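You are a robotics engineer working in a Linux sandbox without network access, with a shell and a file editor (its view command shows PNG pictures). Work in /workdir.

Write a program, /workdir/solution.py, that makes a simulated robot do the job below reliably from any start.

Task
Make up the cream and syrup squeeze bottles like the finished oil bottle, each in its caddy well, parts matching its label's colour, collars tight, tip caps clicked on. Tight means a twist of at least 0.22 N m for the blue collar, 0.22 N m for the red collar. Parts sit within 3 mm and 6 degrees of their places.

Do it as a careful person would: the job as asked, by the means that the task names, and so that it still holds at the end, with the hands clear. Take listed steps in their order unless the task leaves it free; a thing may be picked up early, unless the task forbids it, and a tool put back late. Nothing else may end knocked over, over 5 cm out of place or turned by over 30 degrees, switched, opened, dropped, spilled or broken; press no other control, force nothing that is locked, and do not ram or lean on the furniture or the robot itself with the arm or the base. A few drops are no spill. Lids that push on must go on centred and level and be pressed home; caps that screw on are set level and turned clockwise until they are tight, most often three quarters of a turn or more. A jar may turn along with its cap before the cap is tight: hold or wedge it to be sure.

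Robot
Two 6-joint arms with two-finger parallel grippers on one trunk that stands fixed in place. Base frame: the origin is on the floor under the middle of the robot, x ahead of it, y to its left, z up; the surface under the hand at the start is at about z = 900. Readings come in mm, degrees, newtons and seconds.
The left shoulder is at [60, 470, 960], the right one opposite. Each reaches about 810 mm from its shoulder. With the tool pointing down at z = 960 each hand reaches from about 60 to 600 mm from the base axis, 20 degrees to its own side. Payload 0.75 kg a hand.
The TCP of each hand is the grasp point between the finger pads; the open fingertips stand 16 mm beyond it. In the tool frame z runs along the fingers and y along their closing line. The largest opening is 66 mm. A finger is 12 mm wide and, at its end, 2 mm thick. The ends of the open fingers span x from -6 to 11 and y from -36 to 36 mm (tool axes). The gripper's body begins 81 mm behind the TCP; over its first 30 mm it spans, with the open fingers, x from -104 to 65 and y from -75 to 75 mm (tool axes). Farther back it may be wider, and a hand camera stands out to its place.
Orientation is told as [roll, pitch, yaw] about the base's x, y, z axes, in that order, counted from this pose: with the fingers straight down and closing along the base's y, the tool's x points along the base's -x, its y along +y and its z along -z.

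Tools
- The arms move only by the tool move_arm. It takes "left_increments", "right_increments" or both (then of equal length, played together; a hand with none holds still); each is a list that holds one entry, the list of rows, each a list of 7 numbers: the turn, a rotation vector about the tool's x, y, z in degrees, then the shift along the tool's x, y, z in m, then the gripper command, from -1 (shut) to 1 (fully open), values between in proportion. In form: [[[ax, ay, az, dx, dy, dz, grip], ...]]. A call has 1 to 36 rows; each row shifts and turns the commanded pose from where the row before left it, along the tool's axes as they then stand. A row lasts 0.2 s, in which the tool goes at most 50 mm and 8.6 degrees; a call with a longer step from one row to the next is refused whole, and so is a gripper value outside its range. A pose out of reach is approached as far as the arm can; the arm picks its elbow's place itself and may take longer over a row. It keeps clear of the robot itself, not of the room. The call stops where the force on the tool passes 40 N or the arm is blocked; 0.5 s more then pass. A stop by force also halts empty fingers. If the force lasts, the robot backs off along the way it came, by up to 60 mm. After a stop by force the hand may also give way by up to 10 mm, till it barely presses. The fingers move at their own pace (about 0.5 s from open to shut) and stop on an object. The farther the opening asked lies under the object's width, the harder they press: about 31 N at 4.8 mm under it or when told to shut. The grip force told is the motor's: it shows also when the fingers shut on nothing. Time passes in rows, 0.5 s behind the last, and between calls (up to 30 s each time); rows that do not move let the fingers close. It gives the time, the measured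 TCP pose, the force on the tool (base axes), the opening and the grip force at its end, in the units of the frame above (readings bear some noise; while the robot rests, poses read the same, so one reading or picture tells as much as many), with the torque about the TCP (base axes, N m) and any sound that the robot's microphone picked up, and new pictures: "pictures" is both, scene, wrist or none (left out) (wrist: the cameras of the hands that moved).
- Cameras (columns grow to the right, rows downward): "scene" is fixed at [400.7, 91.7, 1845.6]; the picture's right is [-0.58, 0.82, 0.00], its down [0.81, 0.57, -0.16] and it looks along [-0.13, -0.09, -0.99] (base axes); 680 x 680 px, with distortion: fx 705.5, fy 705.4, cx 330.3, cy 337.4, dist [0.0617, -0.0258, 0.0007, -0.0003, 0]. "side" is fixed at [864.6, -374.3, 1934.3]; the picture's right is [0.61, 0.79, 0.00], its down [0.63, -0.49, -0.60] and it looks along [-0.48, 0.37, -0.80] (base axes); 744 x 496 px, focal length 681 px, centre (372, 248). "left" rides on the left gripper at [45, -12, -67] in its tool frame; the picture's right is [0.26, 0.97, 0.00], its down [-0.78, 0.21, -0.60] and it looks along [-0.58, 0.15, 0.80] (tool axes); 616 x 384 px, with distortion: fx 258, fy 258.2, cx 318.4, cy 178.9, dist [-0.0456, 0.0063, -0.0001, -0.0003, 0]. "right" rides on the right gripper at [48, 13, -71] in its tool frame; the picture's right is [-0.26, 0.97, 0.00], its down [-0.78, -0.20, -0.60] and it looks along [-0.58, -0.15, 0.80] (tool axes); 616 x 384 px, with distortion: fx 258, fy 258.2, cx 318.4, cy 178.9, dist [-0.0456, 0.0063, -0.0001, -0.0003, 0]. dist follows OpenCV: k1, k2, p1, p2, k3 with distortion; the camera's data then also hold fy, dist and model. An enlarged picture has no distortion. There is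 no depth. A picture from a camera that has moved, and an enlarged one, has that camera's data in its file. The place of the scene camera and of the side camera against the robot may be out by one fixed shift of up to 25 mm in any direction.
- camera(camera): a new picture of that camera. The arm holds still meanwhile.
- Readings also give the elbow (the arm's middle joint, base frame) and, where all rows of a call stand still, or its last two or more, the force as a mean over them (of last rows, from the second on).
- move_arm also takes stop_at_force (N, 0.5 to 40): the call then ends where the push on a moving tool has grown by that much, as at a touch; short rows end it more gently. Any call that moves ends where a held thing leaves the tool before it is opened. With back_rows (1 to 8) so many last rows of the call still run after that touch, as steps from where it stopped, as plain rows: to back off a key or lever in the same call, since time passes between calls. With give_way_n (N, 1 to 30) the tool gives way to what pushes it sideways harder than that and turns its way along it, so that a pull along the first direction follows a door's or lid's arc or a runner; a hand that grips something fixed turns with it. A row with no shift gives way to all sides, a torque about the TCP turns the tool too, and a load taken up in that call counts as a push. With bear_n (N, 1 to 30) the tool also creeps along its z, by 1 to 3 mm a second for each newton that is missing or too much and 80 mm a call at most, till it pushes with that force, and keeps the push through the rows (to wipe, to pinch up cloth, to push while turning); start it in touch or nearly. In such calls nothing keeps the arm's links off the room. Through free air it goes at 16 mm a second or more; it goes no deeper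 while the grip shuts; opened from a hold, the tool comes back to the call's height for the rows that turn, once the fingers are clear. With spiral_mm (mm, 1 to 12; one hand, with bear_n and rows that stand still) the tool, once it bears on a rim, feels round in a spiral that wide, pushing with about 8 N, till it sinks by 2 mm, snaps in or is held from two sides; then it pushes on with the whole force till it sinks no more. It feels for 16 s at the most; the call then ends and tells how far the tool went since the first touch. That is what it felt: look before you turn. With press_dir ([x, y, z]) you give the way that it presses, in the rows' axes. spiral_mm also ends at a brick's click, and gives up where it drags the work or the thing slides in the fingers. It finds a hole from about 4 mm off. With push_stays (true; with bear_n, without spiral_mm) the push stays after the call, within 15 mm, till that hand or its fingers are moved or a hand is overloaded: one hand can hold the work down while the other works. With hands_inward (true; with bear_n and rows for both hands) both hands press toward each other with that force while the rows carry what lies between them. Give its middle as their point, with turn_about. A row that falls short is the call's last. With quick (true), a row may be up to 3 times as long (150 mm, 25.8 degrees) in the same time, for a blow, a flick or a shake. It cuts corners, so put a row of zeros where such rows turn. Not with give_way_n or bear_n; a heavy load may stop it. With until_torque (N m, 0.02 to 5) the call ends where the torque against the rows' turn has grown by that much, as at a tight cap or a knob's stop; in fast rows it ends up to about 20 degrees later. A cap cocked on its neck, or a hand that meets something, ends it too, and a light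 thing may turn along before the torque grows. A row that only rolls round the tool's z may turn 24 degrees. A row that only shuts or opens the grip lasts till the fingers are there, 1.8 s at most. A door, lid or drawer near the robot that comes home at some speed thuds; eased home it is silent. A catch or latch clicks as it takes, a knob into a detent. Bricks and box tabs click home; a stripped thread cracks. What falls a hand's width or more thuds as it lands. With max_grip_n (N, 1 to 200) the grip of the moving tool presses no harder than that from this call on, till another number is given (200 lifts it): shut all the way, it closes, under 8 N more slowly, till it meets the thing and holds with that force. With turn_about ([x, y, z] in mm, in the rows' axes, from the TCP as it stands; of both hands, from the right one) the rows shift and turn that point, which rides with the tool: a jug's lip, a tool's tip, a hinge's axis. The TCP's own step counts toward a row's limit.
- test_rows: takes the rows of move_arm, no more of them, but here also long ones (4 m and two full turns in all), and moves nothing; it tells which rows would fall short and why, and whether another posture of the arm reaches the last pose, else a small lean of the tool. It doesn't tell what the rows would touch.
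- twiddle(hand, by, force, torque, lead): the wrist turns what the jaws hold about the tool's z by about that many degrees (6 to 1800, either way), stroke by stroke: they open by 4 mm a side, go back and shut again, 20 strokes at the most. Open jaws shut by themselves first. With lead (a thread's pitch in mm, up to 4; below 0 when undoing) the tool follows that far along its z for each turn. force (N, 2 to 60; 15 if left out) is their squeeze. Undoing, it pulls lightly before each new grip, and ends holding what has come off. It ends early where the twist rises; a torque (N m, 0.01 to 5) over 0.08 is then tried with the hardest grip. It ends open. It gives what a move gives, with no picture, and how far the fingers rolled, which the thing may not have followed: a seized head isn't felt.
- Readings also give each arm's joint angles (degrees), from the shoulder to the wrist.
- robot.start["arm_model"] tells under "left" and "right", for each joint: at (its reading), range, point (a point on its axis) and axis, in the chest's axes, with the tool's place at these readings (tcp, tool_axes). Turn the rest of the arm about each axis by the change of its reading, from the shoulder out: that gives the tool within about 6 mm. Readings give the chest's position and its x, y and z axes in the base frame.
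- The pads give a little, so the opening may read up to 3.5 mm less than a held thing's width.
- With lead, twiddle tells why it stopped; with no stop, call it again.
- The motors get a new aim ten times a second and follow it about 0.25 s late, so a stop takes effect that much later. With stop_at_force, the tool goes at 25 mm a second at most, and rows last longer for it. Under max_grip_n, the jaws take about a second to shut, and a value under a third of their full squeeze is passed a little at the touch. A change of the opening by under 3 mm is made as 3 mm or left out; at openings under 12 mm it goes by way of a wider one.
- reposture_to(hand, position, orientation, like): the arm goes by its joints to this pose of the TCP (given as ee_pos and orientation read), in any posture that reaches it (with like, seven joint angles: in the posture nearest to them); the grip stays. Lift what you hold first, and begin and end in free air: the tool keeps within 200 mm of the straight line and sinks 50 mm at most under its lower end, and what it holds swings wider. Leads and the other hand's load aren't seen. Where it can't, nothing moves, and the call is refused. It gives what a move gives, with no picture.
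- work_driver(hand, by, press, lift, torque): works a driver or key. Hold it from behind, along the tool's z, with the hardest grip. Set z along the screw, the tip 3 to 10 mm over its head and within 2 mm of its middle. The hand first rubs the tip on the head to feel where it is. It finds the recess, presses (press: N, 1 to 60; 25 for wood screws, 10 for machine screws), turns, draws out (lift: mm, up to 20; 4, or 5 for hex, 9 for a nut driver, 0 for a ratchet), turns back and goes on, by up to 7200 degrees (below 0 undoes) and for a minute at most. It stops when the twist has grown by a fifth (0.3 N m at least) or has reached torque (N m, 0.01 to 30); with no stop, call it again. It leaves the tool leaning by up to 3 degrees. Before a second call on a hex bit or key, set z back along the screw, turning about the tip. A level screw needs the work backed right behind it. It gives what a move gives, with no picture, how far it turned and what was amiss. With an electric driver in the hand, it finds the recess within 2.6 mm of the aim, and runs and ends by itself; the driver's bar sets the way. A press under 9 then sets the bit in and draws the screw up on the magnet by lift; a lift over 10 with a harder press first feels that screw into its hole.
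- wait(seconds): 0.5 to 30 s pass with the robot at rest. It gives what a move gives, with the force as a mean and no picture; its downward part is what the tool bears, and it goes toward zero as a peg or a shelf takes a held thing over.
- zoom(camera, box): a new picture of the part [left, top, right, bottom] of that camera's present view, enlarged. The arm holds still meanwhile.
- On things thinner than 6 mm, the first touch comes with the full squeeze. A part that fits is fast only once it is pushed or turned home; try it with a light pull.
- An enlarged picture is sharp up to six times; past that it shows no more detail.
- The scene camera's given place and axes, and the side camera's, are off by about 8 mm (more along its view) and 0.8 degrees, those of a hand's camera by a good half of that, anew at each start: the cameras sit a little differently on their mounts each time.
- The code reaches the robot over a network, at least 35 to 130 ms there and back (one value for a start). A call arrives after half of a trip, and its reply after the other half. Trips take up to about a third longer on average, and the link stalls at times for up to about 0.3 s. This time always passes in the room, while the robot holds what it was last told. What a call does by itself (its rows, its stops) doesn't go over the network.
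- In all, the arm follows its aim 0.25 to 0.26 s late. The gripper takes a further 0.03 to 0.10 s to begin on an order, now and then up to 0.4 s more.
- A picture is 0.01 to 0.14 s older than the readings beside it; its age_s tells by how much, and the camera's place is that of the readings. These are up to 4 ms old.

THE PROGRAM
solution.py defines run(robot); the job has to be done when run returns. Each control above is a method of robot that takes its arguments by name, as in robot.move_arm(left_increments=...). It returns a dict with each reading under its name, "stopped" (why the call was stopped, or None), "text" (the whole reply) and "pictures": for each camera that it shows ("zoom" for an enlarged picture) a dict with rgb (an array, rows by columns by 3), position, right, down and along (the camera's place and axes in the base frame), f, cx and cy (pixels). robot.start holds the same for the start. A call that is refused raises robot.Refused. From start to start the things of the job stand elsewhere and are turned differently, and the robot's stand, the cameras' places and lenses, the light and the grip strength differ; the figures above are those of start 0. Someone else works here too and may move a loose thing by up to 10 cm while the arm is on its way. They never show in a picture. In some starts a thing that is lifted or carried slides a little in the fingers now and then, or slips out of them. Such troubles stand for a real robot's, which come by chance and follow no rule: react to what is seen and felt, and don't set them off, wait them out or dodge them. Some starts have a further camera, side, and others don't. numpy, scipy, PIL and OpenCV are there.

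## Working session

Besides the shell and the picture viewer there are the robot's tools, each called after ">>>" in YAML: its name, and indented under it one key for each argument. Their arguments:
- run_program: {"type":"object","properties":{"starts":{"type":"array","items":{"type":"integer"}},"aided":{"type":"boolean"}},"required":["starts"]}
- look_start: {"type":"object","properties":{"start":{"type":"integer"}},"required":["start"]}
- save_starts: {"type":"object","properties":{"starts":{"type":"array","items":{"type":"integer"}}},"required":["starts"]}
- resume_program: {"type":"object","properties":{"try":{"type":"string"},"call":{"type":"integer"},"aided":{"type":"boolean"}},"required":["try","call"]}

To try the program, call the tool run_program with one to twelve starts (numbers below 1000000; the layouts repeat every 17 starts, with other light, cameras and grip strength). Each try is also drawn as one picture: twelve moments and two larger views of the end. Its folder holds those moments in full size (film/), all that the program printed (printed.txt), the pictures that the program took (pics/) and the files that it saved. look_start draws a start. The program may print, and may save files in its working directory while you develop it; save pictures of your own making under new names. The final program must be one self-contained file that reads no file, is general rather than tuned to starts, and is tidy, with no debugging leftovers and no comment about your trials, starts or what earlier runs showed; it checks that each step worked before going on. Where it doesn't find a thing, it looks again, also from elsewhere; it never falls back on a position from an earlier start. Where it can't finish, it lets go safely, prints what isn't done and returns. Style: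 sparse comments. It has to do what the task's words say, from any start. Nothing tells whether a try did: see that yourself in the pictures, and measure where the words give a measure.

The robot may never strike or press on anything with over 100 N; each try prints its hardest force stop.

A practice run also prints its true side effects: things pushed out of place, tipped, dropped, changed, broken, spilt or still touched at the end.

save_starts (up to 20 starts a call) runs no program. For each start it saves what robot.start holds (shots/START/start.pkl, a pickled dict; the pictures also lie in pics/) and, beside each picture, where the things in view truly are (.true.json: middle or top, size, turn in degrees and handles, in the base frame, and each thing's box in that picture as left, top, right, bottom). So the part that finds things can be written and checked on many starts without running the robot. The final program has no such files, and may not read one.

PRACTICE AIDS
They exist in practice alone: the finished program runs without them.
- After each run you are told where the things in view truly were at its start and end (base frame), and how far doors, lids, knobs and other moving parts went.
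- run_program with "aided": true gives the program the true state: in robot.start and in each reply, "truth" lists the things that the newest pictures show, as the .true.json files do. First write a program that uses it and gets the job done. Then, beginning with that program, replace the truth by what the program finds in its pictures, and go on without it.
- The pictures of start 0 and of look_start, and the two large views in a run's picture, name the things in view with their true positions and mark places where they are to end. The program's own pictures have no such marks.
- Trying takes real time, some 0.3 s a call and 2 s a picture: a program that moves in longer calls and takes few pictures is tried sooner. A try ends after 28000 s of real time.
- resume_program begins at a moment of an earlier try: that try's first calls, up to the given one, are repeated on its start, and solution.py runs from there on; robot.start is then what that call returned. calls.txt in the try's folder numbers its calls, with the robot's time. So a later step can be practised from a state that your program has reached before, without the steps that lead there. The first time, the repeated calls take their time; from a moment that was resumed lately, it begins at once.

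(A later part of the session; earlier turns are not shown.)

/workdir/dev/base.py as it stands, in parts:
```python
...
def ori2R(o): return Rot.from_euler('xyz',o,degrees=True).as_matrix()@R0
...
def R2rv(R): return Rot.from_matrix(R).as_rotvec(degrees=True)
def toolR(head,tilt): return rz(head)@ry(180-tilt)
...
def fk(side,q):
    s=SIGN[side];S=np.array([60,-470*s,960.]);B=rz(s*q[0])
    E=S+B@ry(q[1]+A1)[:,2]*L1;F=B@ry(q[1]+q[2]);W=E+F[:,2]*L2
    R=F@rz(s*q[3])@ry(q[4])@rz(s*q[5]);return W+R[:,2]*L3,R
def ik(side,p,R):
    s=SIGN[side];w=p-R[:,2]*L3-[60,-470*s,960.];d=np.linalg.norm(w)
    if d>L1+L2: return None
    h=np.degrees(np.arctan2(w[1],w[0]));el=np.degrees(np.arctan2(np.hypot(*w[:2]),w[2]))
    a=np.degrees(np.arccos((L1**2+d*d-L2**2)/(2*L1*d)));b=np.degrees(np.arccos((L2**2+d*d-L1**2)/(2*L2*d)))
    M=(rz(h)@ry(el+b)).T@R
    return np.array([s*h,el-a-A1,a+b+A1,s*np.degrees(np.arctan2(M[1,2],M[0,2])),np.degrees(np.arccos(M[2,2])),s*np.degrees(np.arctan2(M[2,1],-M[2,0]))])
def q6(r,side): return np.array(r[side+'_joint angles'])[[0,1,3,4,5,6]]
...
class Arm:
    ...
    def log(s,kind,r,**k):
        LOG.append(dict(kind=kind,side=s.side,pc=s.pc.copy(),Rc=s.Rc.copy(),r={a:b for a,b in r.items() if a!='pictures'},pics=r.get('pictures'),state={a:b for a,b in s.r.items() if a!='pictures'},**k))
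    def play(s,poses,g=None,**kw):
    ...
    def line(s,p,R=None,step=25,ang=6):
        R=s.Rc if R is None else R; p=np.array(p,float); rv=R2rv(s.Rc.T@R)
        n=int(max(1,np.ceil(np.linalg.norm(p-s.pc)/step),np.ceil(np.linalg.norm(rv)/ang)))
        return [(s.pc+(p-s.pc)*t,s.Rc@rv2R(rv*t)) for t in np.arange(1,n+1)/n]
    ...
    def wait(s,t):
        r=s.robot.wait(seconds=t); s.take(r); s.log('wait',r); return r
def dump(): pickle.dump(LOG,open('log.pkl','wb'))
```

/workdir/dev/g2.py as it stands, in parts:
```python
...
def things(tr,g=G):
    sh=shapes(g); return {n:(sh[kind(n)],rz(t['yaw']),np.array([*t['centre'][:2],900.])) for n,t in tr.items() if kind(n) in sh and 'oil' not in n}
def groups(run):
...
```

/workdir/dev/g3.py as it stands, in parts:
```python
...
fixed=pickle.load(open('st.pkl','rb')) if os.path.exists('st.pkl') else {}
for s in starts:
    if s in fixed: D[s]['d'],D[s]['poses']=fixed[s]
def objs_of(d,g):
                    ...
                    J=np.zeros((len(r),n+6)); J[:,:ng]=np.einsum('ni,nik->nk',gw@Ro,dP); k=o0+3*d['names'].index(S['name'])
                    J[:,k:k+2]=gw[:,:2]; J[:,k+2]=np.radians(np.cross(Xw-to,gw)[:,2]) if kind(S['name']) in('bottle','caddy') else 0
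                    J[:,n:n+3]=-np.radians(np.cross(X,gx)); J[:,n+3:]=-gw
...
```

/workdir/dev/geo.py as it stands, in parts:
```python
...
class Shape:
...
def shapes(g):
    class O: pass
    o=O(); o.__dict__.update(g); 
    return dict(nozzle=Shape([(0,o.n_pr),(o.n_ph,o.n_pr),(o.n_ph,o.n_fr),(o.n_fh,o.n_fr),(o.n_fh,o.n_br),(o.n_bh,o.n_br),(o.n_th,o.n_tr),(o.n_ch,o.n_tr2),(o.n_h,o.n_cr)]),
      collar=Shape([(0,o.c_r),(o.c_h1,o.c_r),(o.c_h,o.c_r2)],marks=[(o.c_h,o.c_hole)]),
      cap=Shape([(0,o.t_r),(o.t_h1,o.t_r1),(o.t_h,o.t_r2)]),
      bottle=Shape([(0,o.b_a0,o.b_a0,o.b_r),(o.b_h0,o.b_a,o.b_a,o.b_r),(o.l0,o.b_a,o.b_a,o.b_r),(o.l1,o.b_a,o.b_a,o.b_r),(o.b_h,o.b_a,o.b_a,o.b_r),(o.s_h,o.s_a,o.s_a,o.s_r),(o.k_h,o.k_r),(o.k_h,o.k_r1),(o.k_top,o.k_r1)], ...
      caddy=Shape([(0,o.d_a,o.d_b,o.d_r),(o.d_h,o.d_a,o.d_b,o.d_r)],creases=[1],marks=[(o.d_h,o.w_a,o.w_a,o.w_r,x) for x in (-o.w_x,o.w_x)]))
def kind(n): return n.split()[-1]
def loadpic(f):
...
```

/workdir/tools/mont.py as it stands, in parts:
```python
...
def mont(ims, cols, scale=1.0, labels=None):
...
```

View /workdir/view/a.png

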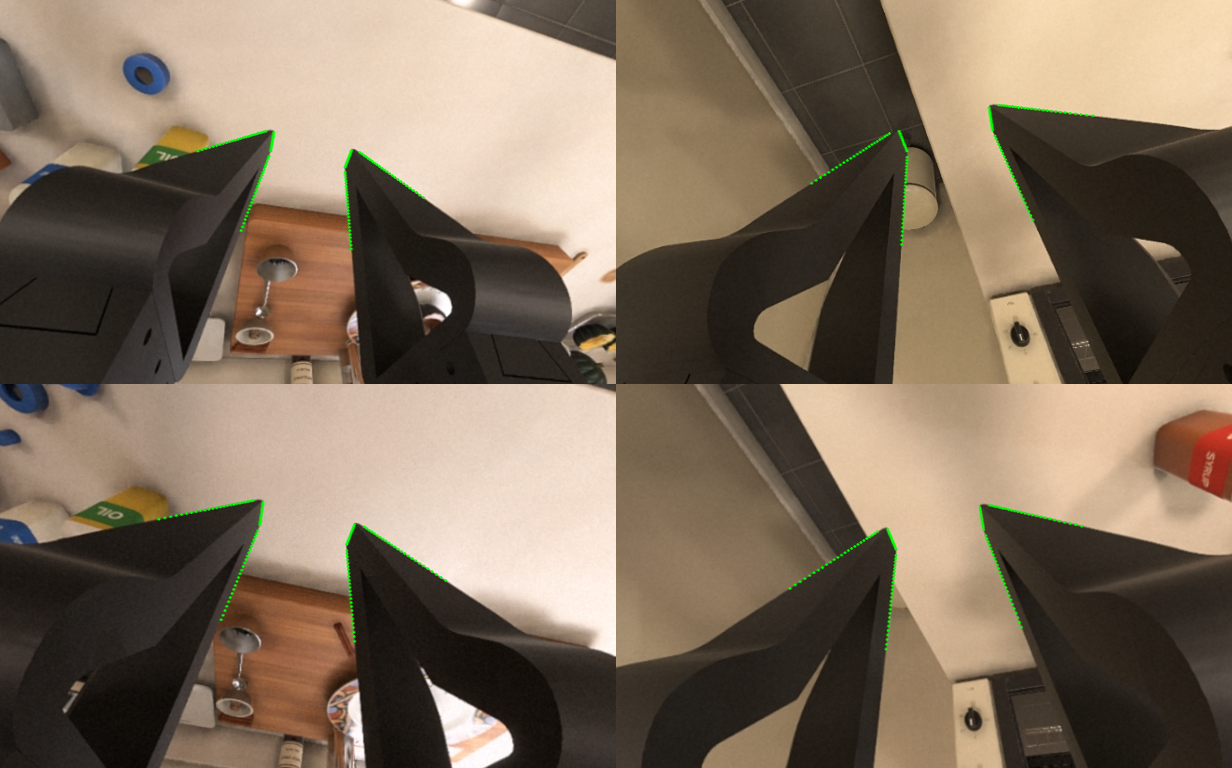

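```bash
cd /workdir; cat > solution.py <<'E'
import sys; sys.path.insert(0,'/workdir/dev')
from coll import *
def run(robot):
    try: main(robot)
    finally: dump()
def main(robot):
    a=Arm(robot,'right'); a.go([a.pc[0],a.pc[1],1160]); R=toolR(10,45); a.go([610,-400,1130],R); a.go([610,-400,1040],R)
    q0=ik('right',a.pc,a.Rc); out={}
    for j in range(6):
        q=q0.copy(); st=0.15 if j<3 else 0.25; o=[]
        for d in [1]*13+[-1]*22+[1]*9:
            q[j]+=d*st; r=a.play([fk('right',q)]); o.append((q-q0,ik('right',a.p,a.R)-q0,a.F))
        out[j]=o
    o=[]
    for k in range(3):
        q=q0+[0.5,1,-1,1,1,1]; a.play([fk('right',q)]); a.play([fk('right',q0)]); o.append(ik('right',a.p,a.R)-q0)
        for t in (0.5,2,8,20): a.wait(t); o.append(ik('right',a.p,a.R)-q0)
    print(np.array(o))
    pickle.dump(out,open('steps.pkl','wb'))
E
```

```text
(no output)
```

>>> run_program:
  starts: [2]
  aided: true

```text
start 2: the program ran to its end; ended at 323 s after 285 calls; force stops 0; side effects: none; picture: runs/006_start2/film.png
truly, at the start (base frame, mm): stone caddy middle [444.0, 110.0, 918.0], turned 86.0 degrees; cream squeeze bottle middle [380.0, 271.0, 962.0], turned 156.0 degrees; blue nozzle middle [337.0, 80.0, 925.0], turned 102.0 degrees; syrup squeeze bottle middle [421.0, -69.0, 962.0], turned 78.0 degrees; red nozzle middle [394.0, -204.0, 925.0], turned -160.0 degrees; blue collar middle [375.0, 362.0, 908.0], turned -46.0 degrees; blue tip cap middle [367.0, -4.0, 909.0], turned -158.0 degrees; red collar middle [289.0, 285.0, 908.0], turned 0.0 degrees; red tip cap middle [510.0, -65.0, 909.0], turned -163.0 degrees; finished oil bottle middle [465.0, 392.0, 985.0], turned -96.0 degrees; top baking cabinet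 drawer middle [477.0, -120.0, 779.0], slid to 0.0 (shut 0.0, open 475.0); mug middle [660.0, 190.0, 947.0], turned 110.0 degrees
truly, at the end (base frame, mm): stone caddy middle [444.0, 110.0, 918.0], turned 86.0 degrees; cream squeeze bottle middle [380.0, 271.0, 962.0], turned 156.0 degrees; blue nozzle middle [337.0, 80.0, 925.0], turned 102.0 degrees; syrup squeeze bottle middle [421.0, -69.0, 962.0], turned 78.0 degrees; red nozzle middle [394.0, -204.0, 925.0], turned -160.0 degrees; blue collar middle [375.0, 362.0, 908.0], turned -46.0 degrees; blue tip cap middle [367.0, -4.0, 909.0], turned -158.0 degrees; red collar middle [289.0, 285.0, 908.0], turned 0.0 degrees; red tip cap middle [510.0, -65.0, 909.0], turned -163.0 degrees; toaster oven timer dial middle [783.0, -382.0, 994.0], turned to 0.0 degrees (shut 0.0, open 270.0); toaster oven temperature dial middle [783.0, -382.0, 1092.0], turned to 0.0 degrees (shut 0.0, open 270.0); toaster oven door middle [797.0, -161.0, 1043.0], turned to -0.0 degrees (shut 0.0, open 88.0); finished oil bottle middle [465.0, 392.0, 985.0], turned -96.0 degrees; top baking cabinet drawer middle [477.0, -120.0, 779.0], slid to 0.0 (shut 0.0, open 475.0); mug middle [660.0, 190.0, 947.0], turned 110.0 degrees
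truly, parts that move: top baking cabinet drawer slides from 0 (shut) to 475 (open) mm: 0 at the start, 0 to 0 on the way, 0 at the end; toaster oven timer dial turns from 0 (shut) to 270 (open) degrees: 0 at the start, 0 to 0 on the way, 0 at the end; toaster oven door turns from 0 (shut) to 88 (open) degrees: -0 at the start, -0 to -0 on the way, -0 at the end; toaster oven temperature dial turns from 0 (shut) to 270 (open) degrees: 0 at the start, 0 to 0 on the way, 0 at the end
[[-0.15  0.26  0.62  1.66 -0.18 -0.54]
 [-0.13  0.25  0.72  1.47 -0.29 -0.37]
 [-0.17  0.29  0.74  1.51 -0.24 -0.43]
 [-0.24  0.18  0.93  1.63 -0.42 -0.58]
 [-0.27  0.13  0.91  1.48 -0.35 -0.47]
 [-0.39  0.2   0.68  2.26  0.18 -1.41]
 [-0.4   0.19  0.67  2.21  0.2  -1.45]
 [-0.43  0.21  0.59  2.24  0.25 -1.49]
 [-0.43  0.2   0.6   2.17 -0.16 -1.44]
 [-0.46  0.15  0.92  2.23 -0.32 -1.52]
 [-0.25  0.16  0.61  1.88  0.06 -1.07]
 [-0.26  0.18  0.57  1.81  0.18 -1.09]
 [-0.35  0.18  0.68  2.12  0.08 -1.41]
 [-0.35  0.14  0.89  2.    0.01 -1.24]
 [-0.39  0.08  1.02  2.09 -0.16 -1.36]]
```

```bash
cd /workdir; python3 -c "import matplotlib" ; cat > tools/plot.py <<'E'
import numpy as np, cv2
def plot(series,title='',W=400,H=300,line=True):
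    im=np.full((H,W,3),255,np.uint8); X=np.concatenate([s[0] for s in series]); Y=np.concatenate([s[1] for s in series])
    x0,x1,y0,y1=X.min(),X.max()+1e-9,Y.min(),Y.max()+1e-9
    f=lambda x,y:(int(10+(x-x0)/(x1-x0)*(W-20)),int(H-20-(y-y0)/(y1-y0)*(H-45)))
    cv2.line(im,f(x0,0),f(x1,0),(200,200,200)); cv2.line(im,f(0,y0),f(0,y1),(200,200,200))
    for (x,y),c in zip(series,[(200,0,0),(0,0,220),(0,150,0),(0,140,220),(160,0,160),(120,120,0),(0,0,0),(120,120,120)]):
        P=[f(a,b) for a,b in zip(x,y)]
        for i,p in enumerate(P):
            cv2.circle(im,p,2,c,-1)
            if line and i: cv2.line(im,P[i-1],p,c)
    cv2.putText(im,f'{title} x[{x0:.2f},{x1:.2f}] y[{y0:.2f},{y1:.2f}]',(4,14),0,0.42,(0,0,0),1); return im
E
python3 - <<'E'
import sys; sys.path[:0]=['dev','tools']
from base import *; from plot import plot; from mont import mont
o=pickle.load(open('runs/006_start2/steps.pkl','rb')); ims=[]
for j in range(6): ims.append(plot([(np.array([a[0][j] for a in o[j]]),np.array([a[1][j] for a in o[j]]))],f'j{j+1} cmd/meas'))
D=pickle.load(open('dev/arm.pkl','rb'))
for j in range(6):
    ims.append(plot([(np.clip([d['q'][j]-d['qprev'][j] for d in L],-4,4),np.clip([d['q'][j]-d['qc'][j] for d in L],-2,2)) for L in D.values()],f'j{j+1} move/err',line=False))
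cv2.imwrite('view/a.png',mont(ims,3))
E
```

```text
Traceback (most recent call last):
  File "<string>", line 1, in <module>
    import matplotlib
ModuleNotFoundError: No module named 'matplotlib'
```

View /workdir/view/a.png

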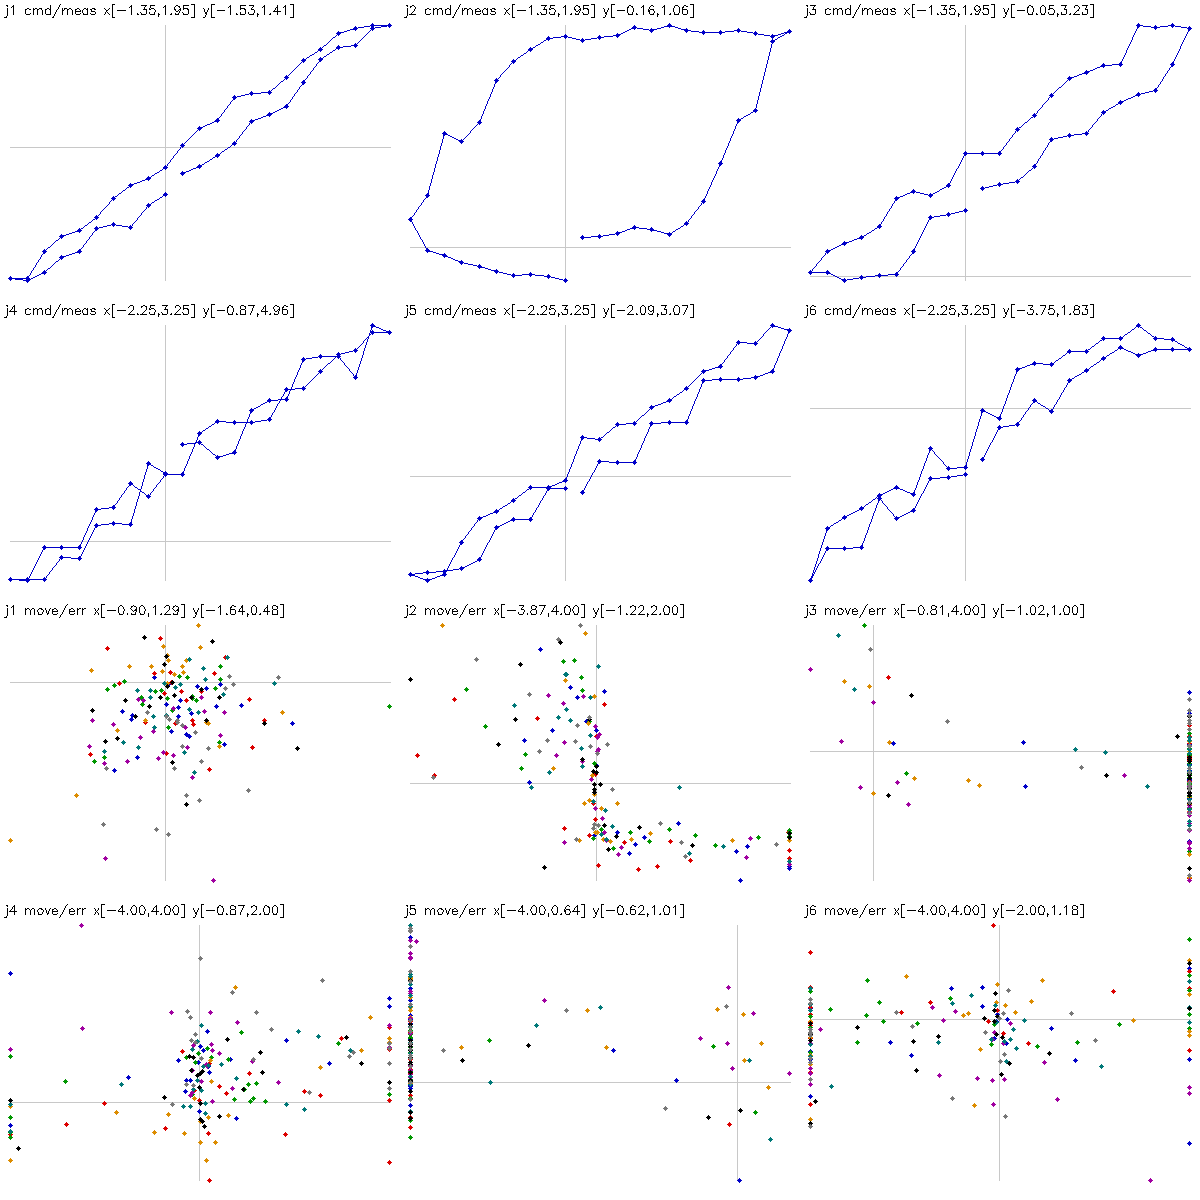

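```bash
cd /workdir; cat >> dev/base.py <<'E'
def jac(side,q):
    p,R=fk(side,q); J=np.zeros((6,6))
    for j in range(6):
        d=np.zeros(6); d[j]=.01; p2,R2=fk(side,q+d); J[:3,j]=(p2-p)/1000/np.radians(.01); J[3:,j]=R2rv(R2@R.T)/.01
    return J
def tau(r,side):
    q=ik(side,np.array(r[side+'_ee_pos']),ori2R(r[side+'_orientation'])); return jac(side,q).T@np.r_[r[side+'_ft_force'],r[side+'_wrist_torque']]
E
python3 - <<'E'
import sys; sys.path[:0]=['dev','tools']
from base import *; from plot import plot; from mont import mont
L=[l for l in pickle.load(open('runs/006_start2/log.pkl','rb'))][3:]
qc=np.array([ik('right',l['pc'],l['Rc']) for l in L]); q=np.array([ik('right',np.array(l['r']['right_ee_pos']),ori2R(l['r']['right_orientation'])) for l in L]); T=np.array([tau(l['r'],'right') for l in L]); qr=np.array([q6(l['r'],'right') for l in L])
print(qc[0]); t=np.arange(len(L)); ims=[]
for j in range(6):
    ims.append(plot([(t,qc[:,j]-qc[0,j]),(t,q[:,j]-qc[0,j]),(t,qr[:,j]-qc[0,j])],f'j{j+1} cmd, ik(meas), read',W=900,H=230)); ims.append(plot([(t,T[:,j])],f'tau{j+1}',W=600,H=230))
cv2.imwrite('view/a.png',np.vstack([np.hstack(ims[2*j:2*j+2]) for j in range(6)]))
E
```

```text
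[ 6.46 11.65 89.94  4.72 33.56 -6.54]
```

View /workdir/view/a.png

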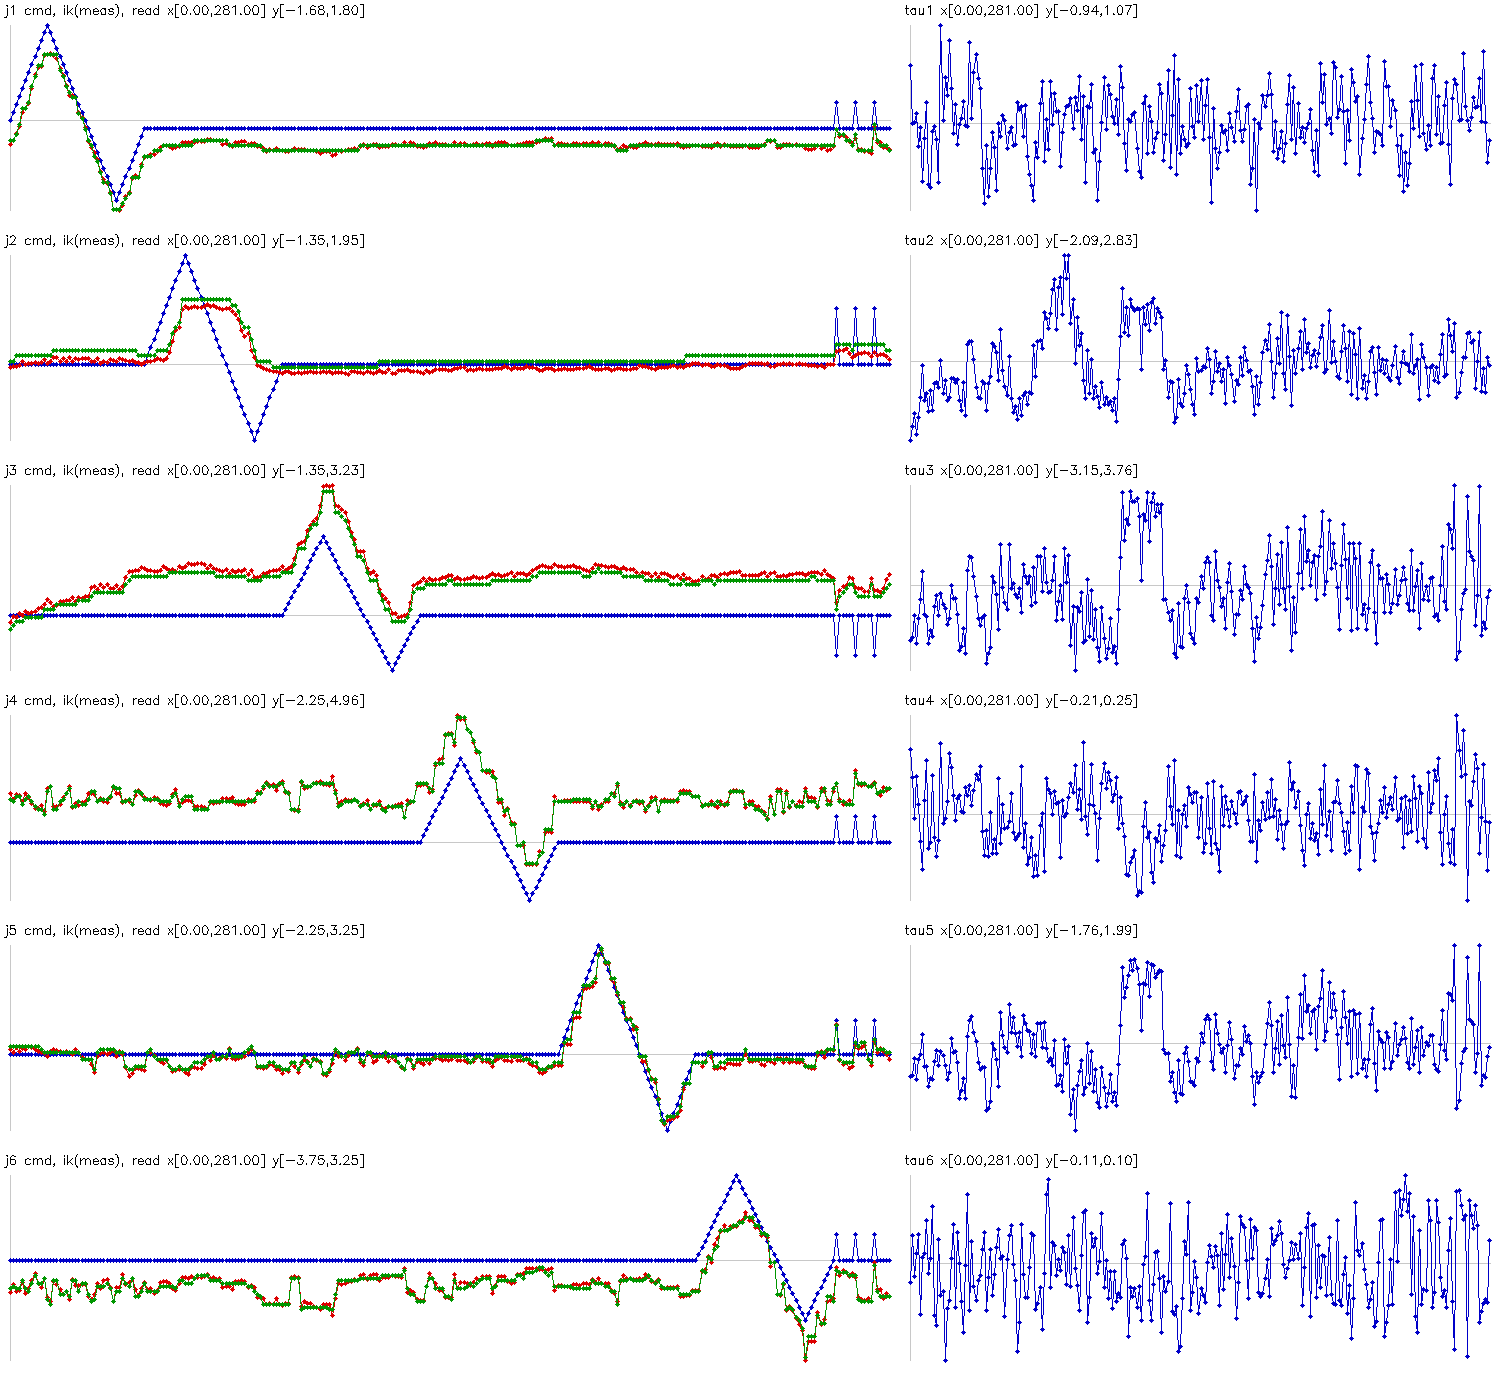

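```bash
cd /workdir; python3 - <<'E'
import sys; sys.path[:0]=['dev','tools']
from base import *
L=[l for l in pickle.load(open('runs/006_start2/log.pkl','rb'))][3:]
e=np.array([np.r_[np.array(l['r']['right_ee_pos'])-l['pc'],R2rv(ori2R(l['r']['right_orientation'])@l['Rc'].T),l['r']['right_ft_force'],l['r']['right_wrist_torque']] for l in L])
print(e[222:250]); print(e[264:]); print('std of diffs',np.diff(e[220:264],axis=0).std(0))
e=np.array([np.r_[l['r']['left_ee_pos'],l['r']['left_orientation'],l['r']['left_ft_force']] for l in L]); print(e[::25])
E
```

```text
[[-2.5  -0.7  -6.    0.58  0.69  0.13  1.6   1.5   1.4  -0.07  0.09  0.02]
 [-3.2  -0.8  -6.8   0.72  1.   -0.04 -2.7   0.1  -1.1  -0.04 -0.16 -0.01]
 [-3.2  -0.7  -6.7   0.56  0.87  0.23 -3.8  -0.4  -1.2  -0.02 -0.01  0.01]
 [-2.4  -0.5  -5.9   0.71  0.58 -0.    3.1  -0.3   1.3  -0.08  0.2   0.06]
 [-2.2  -0.5  -5.9   0.61  0.55  0.04  5.7   0.5   2.8  -0.1   0.24  0.04]
 [-2.6  -0.5  -6.3   0.85  0.67 -0.06 -1.8  -0.4  -1.3   0.04 -0.2   0.  ]
 [-2.6  -0.5  -6.4   0.68  0.64  0.02 -1.8  -0.4  -0.2   0.08 -0.21 -0.03]
 [-2.9  -0.4  -6.4   0.5   0.7   0.3  -1.   -0.5  -0.6   0.07 -0.2  -0.04]
 [-3.1   0.2  -6.2   0.82  0.72  0.27  2.7   1.5   1.   -0.08  0.    0.04]
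 [-3.1   0.2  -6.3   0.72  0.69  0.41 -1.6   0.5  -0.4  -0.06 -0.09  0.02]
 [-3.1   0.2  -6.3   0.55  0.66  0.59 -1.5   0.5   0.5  -0.04 -0.05  0.02]
 [-3.1   0.1  -6.3   0.79  0.7   0.28  2.3   0.2   1.2   0.03 -0.01  0.02]
 [-3.1   0.1  -6.4   0.96  0.83  0.11  2.2   0.7   0.5  -0.05  0.01  0.02]
 [-3.4  -0.8  -7.1   0.75  1.03 -0.12 -1.    0.2  -0.5   0.04  0.19 -0.04]
 [-2.8  -0.8  -6.9   0.95  0.86 -0.2   1.5  -0.3   1.2   0.01  0.13  0.03]
 [-2.8  -0.8  -6.9   1.12  0.9  -0.38 -0.1  -1.    1.3   0.06  0.16 -0.03]
 [-2.8  -1.   -6.9   0.93  0.89 -0.31 -0.8  -0.3  -0.2   0.07 -0.06 -0.02]
 [-2.8  -1.   -6.9   1.11  0.92 -0.49 -1.7  -1.5  -0.8   0.07 -0.03 -0.04]
 [-2.7  -1.1  -6.9   0.93  0.82 -0.41 -1.1  -0.6  -0.2   0.1  -0.08 -0.06]
 [-2.8  -1.   -6.9   1.03  0.84 -0.56  2.4  -0.9   0.5   0.06  0.03 -0.02]
 [-2.9  -0.7  -7.    0.91  0.93 -0.52  2.8  -0.4   0.9   0.09  0.03 -0.02]
 [-3.2   0.7  -6.6   1.16  0.88 -0.13 -3.    0.1  -2.1  -0.04 -0.22 -0.03]
 [-3.1  -0.5  -6.8   0.77  0.83 -0.27  2.6   0.2   1.1   0.08  0.1   0.02]
 [-3.    0.2  -6.6   1.01  0.88  0.12 -0.5   1.1  -0.2  -0.07 -0.2  -0.02]
 [-3.    0.1  -6.6   1.18  0.91 -0.05 -2.1   0.2  -0.6  -0.09 -0.13  0.  ]
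 [-2.8  -1.   -6.9   0.79  0.85 -0.29  3.2   0.1   2.7   0.04  0.25  0.03]
 [-3.1   0.6  -6.6   1.03  0.9   0.1  -2.1   0.9  -1.4  -0.03 -0.19  0.  ]
 [-2.9  -0.6  -7.    0.71  0.84 -0.07  2.4   0.1   0.4  -0.07  0.14  0.  ]]
[[ -4.93  -2.98  -1.82   0.36   0.38   0.12 -11.4   -0.7   -3.7   -0.08  -0.21   0.02]
 [ -1.5    1.5   -6.4    1.17   0.8   -0.13   7.6    1.8    3.1    0.06   0.2   -0.02]
 [ -1.6    1.3   -6.9    1.1    0.79  -0.2    7.     1.     2.9    0.05   0.26  -0.02]
 [ -1.7    1.    -7.5    1.08   0.89  -0.21   2.6    0.5    1.1    0.03   0.13  -0.04]
 [ -2.     0.5   -7.5    1.1    0.79  -0.2    1.2    1.6    0.     0.04   0.01  -0.03]
 [ -2.1   -0.1   -7.     1.03   0.78  -0.27   0.8    0.5   -0.1    0.05  -0.01  -0.03]
 [ -4.73  -3.88  -2.62   0.61   0.11   0.03 -10.4   -1.4   -3.1   -0.08  -0.21   0.03]
 [ -2.5    0.4   -7.     1.12   1.1    0.16  -2.7   -0.4   -2.1    0.09  -0.18  -0.05]
 [ -2.5    0.2   -6.9    1.05   1.09   0.19  -2.8   -0.1   -1.6    0.03  -0.17  -0.08]
 [ -2.3    0.    -6.7    1.05   1.09   0.19  -2.     0.3   -1.5    0.06  -0.11  -0.02]
 [ -1.3   -0.2   -5.7    1.04   0.68   0.13   3.6    0.8    2.2    0.04   0.23  -0.01]
 [ -2.1   -0.5   -7.2    1.02   0.78   0.13   1.4    0.5    0.2    0.07   0.02   0.01]
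 [ -4.83  -2.58  -2.72   0.53   0.2   -0.04 -11.8   -0.7   -3.3   -0.07  -0.19  -0.01]
 [ -2.1    1.    -5.9    1.01   0.88   0.12   4.8    0.6    2.4   -0.07   0.16   0.04]
 [ -2.2    0.8   -6.1    0.92   0.97   0.15   4.6    2.     1.3   -0.09   0.17   0.01]
 [ -2.3    0.5   -6.7    0.99   0.98   0.22   3.7    0.5    2.3   -0.09   0.15   0.  ]
 [ -2.9    0.2   -7.7    0.98   1.08   0.12   2.1   -0.5    0.2   -0.08   0.07   0.  ]
 [ -3.    -0.1   -7.7    0.99   0.98   0.12   0.5   -0.2    0.3   -0.01   0.03  -0.04]]
std of diffs [0.28 0.63 0.33 0.2  0.12 0.22 3.43 0.9  1.87 0.08 0.2  0.04]
[[ 273.9   95.6 1125.3    0.5    0.3   -0.1   -1.1    2.5   -2.8]
 [ 273.8   95.6 1125.5    0.5    0.3   -0.1    0.1    0.4   -0.5]
 [ 273.8   95.6 1125.3    0.6    0.3   -0.1    0.5    0.8    0.1]
 [ 273.8   95.6 1125.2    0.6    0.3   -0.1    1.    -0.3    0.7]
 [ 273.8   95.6 1125.1    0.6    0.3   -0.1    1.2   -0.5   -1.4]
 [ 273.9   95.6 1125.1    0.6    0.3   -0.1    0.6   -0.6   -0.5]
 [ 273.9   95.6 1125.1    0.6    0.3   -0.1   -0.1   -0.2    0.4]
 [ 273.9   95.6 1125.     0.6    0.3   -0.1    0.3    0.2   -0.6]
 [ 273.9   95.6 1125.     0.6    0.3   -0.1   -0.4   -0.1    0.2]
 [ 273.9   95.6 1125.     0.6    0.3   -0.1   -1.5    0.2    0.7]
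 [ 273.9   95.6 1125.     0.6    0.3   -0.1   -0.3   -0.7    0.1]
 [ 273.9   95.6 1125.     0.6    0.3   -0.1   -0.5    0.     0.3]]
```

```bash
cd /workdir/dev; cp G0.json G.json; python3 - <<'E'
import re,json
s=open('geo.py').read()
s=s.replace("d_a=92,","d_z0=1,fill=94.5,o_c=112.3,o_n=115.5,o_t=152,d_a=92,")
s=s.replace("caddy=Shape([(0,o.d_a","caddy=Shape([(o.d_z0,o.d_a")
s=s.replace("(o.b_h,o.b_a,o.b_a,o.b_r),(o.s_h","(o.fill,o.b_a,o.b_a,o.b_r),(o.b_h+2,o.b_a-.4,o.b_a-.4,o.b_r),(o.s_h").replace("creases=[2,3],marks=[(o.k_top,o.k_in)]),","""creases=[2,3,4],marks=[(o.k_top,o.k_in)]),
      oil=Shape([(0,o.b_a0,o.b_a0,o.b_r),(o.b_h0,o.b_a,o.b_a,o.b_r),(o.l0,o.b_a,o.b_a,o.b_r),(o.l1,o.b_a,o.b_a,o.b_r),(o.fill,o.b_a,o.b_a,o.b_r),(o.b_h+2,o.b_a-.4,o.b_a-.4,o.b_r),(o.s_h,o.s_a,o.s_a,o.s_r),(o.k_h,o.k_r),(o.o_c,o.k_r),(o.o_c,o.c_r),(o.o_c+o.c_h1,o.c_r),(o.o_c+o.c_h,o.c_r2),(o.o_c+o.c_h,o.n_br),(o.o_n+o.n_bh,o.n_br),(o.o_t,o.n_tr+.2),(o.o_t,o.t_r),(o.o_t+o.t_h1,o.t_r1),(o.o_t+o.t_h,o.t_r2)],creases=[2,3,4]),""")
s=s.replace("def kind(n): return n.split()[-1]","def kind(n): return 'oil' if 'oil' in n else n.split()[-1]")
open('geo.py','w').write(s)
s=open('g2.py').read().replace("if kind(n) in sh and 'oil' not in n}","if kind(n) in sh}"); open('g2.py','w').write(s)
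s=open('g3.py').read().replace("if s in fixed: D[s]['d'],D[s]['poses']=fixed[s]","if s in fixed: D[s]['poses']=fixed[s][1]").replace("in('bottle','caddy')","in('bottle','caddy','oil')"); open('g3.py','w').write(s)
E
cp st.pkl st0.pkl; python3 g3.py "[4,3,3,2,2,2,2]" 0 12 3 | grep n_pr
```

```text
n_pr=9.90(0.03) n_ph=8.65(0.04) n_fr=14.08(0.02) n_fh=10.83(0.05) n_br=7.99(0.02) n_bh=25.11(0.12) n_tr=3.34(0.04) n_th=36.74(0.15) n_tr2=3.33(0.04) n_ch=46.40(0.22) n_cr=2.18(0.08) n_h=49.65(0.10) c_r=19.23(0.02) c_h1=14.99(0.04) c_r2=17.82(0.13) c_h=15.77(0.03) c_hole=9.09(0.01) t_r=7.40(0.03) t_r1=7.39(0.03) t_h1=15.46(0.13) t_r2=6.01(0.11) t_h=17.76(0.10) b_a=23.57(0.01) b_r=9.52(0.04) b_h0=2.93(0.05) b_a0=20.87(0.06) l0=51.57(0.04) l1=87.43(0.05) b_h=95.26(0.12) s_a=21.80(0.10) s_r=12.85(0.34) s_h=101.94(0.21) k_r=15.19(0.33) k_h=108.82(0.22) k_top=123.85(0.06) k_in=12.08(0.01) k_r1=14.30(0.02) d_z0=1.82(0.04) fill=95.82(0.05) o_c=113.24(0.10) o_n=114.68(0.51) o_t=151.76(0.17) d_a=91.89(0.04) d_b=41.91(0.02) d_r=5.97(0.08) d_h=35.50(0.04) w_a=24.37(0.01) w_x=48.01(0.02)
```

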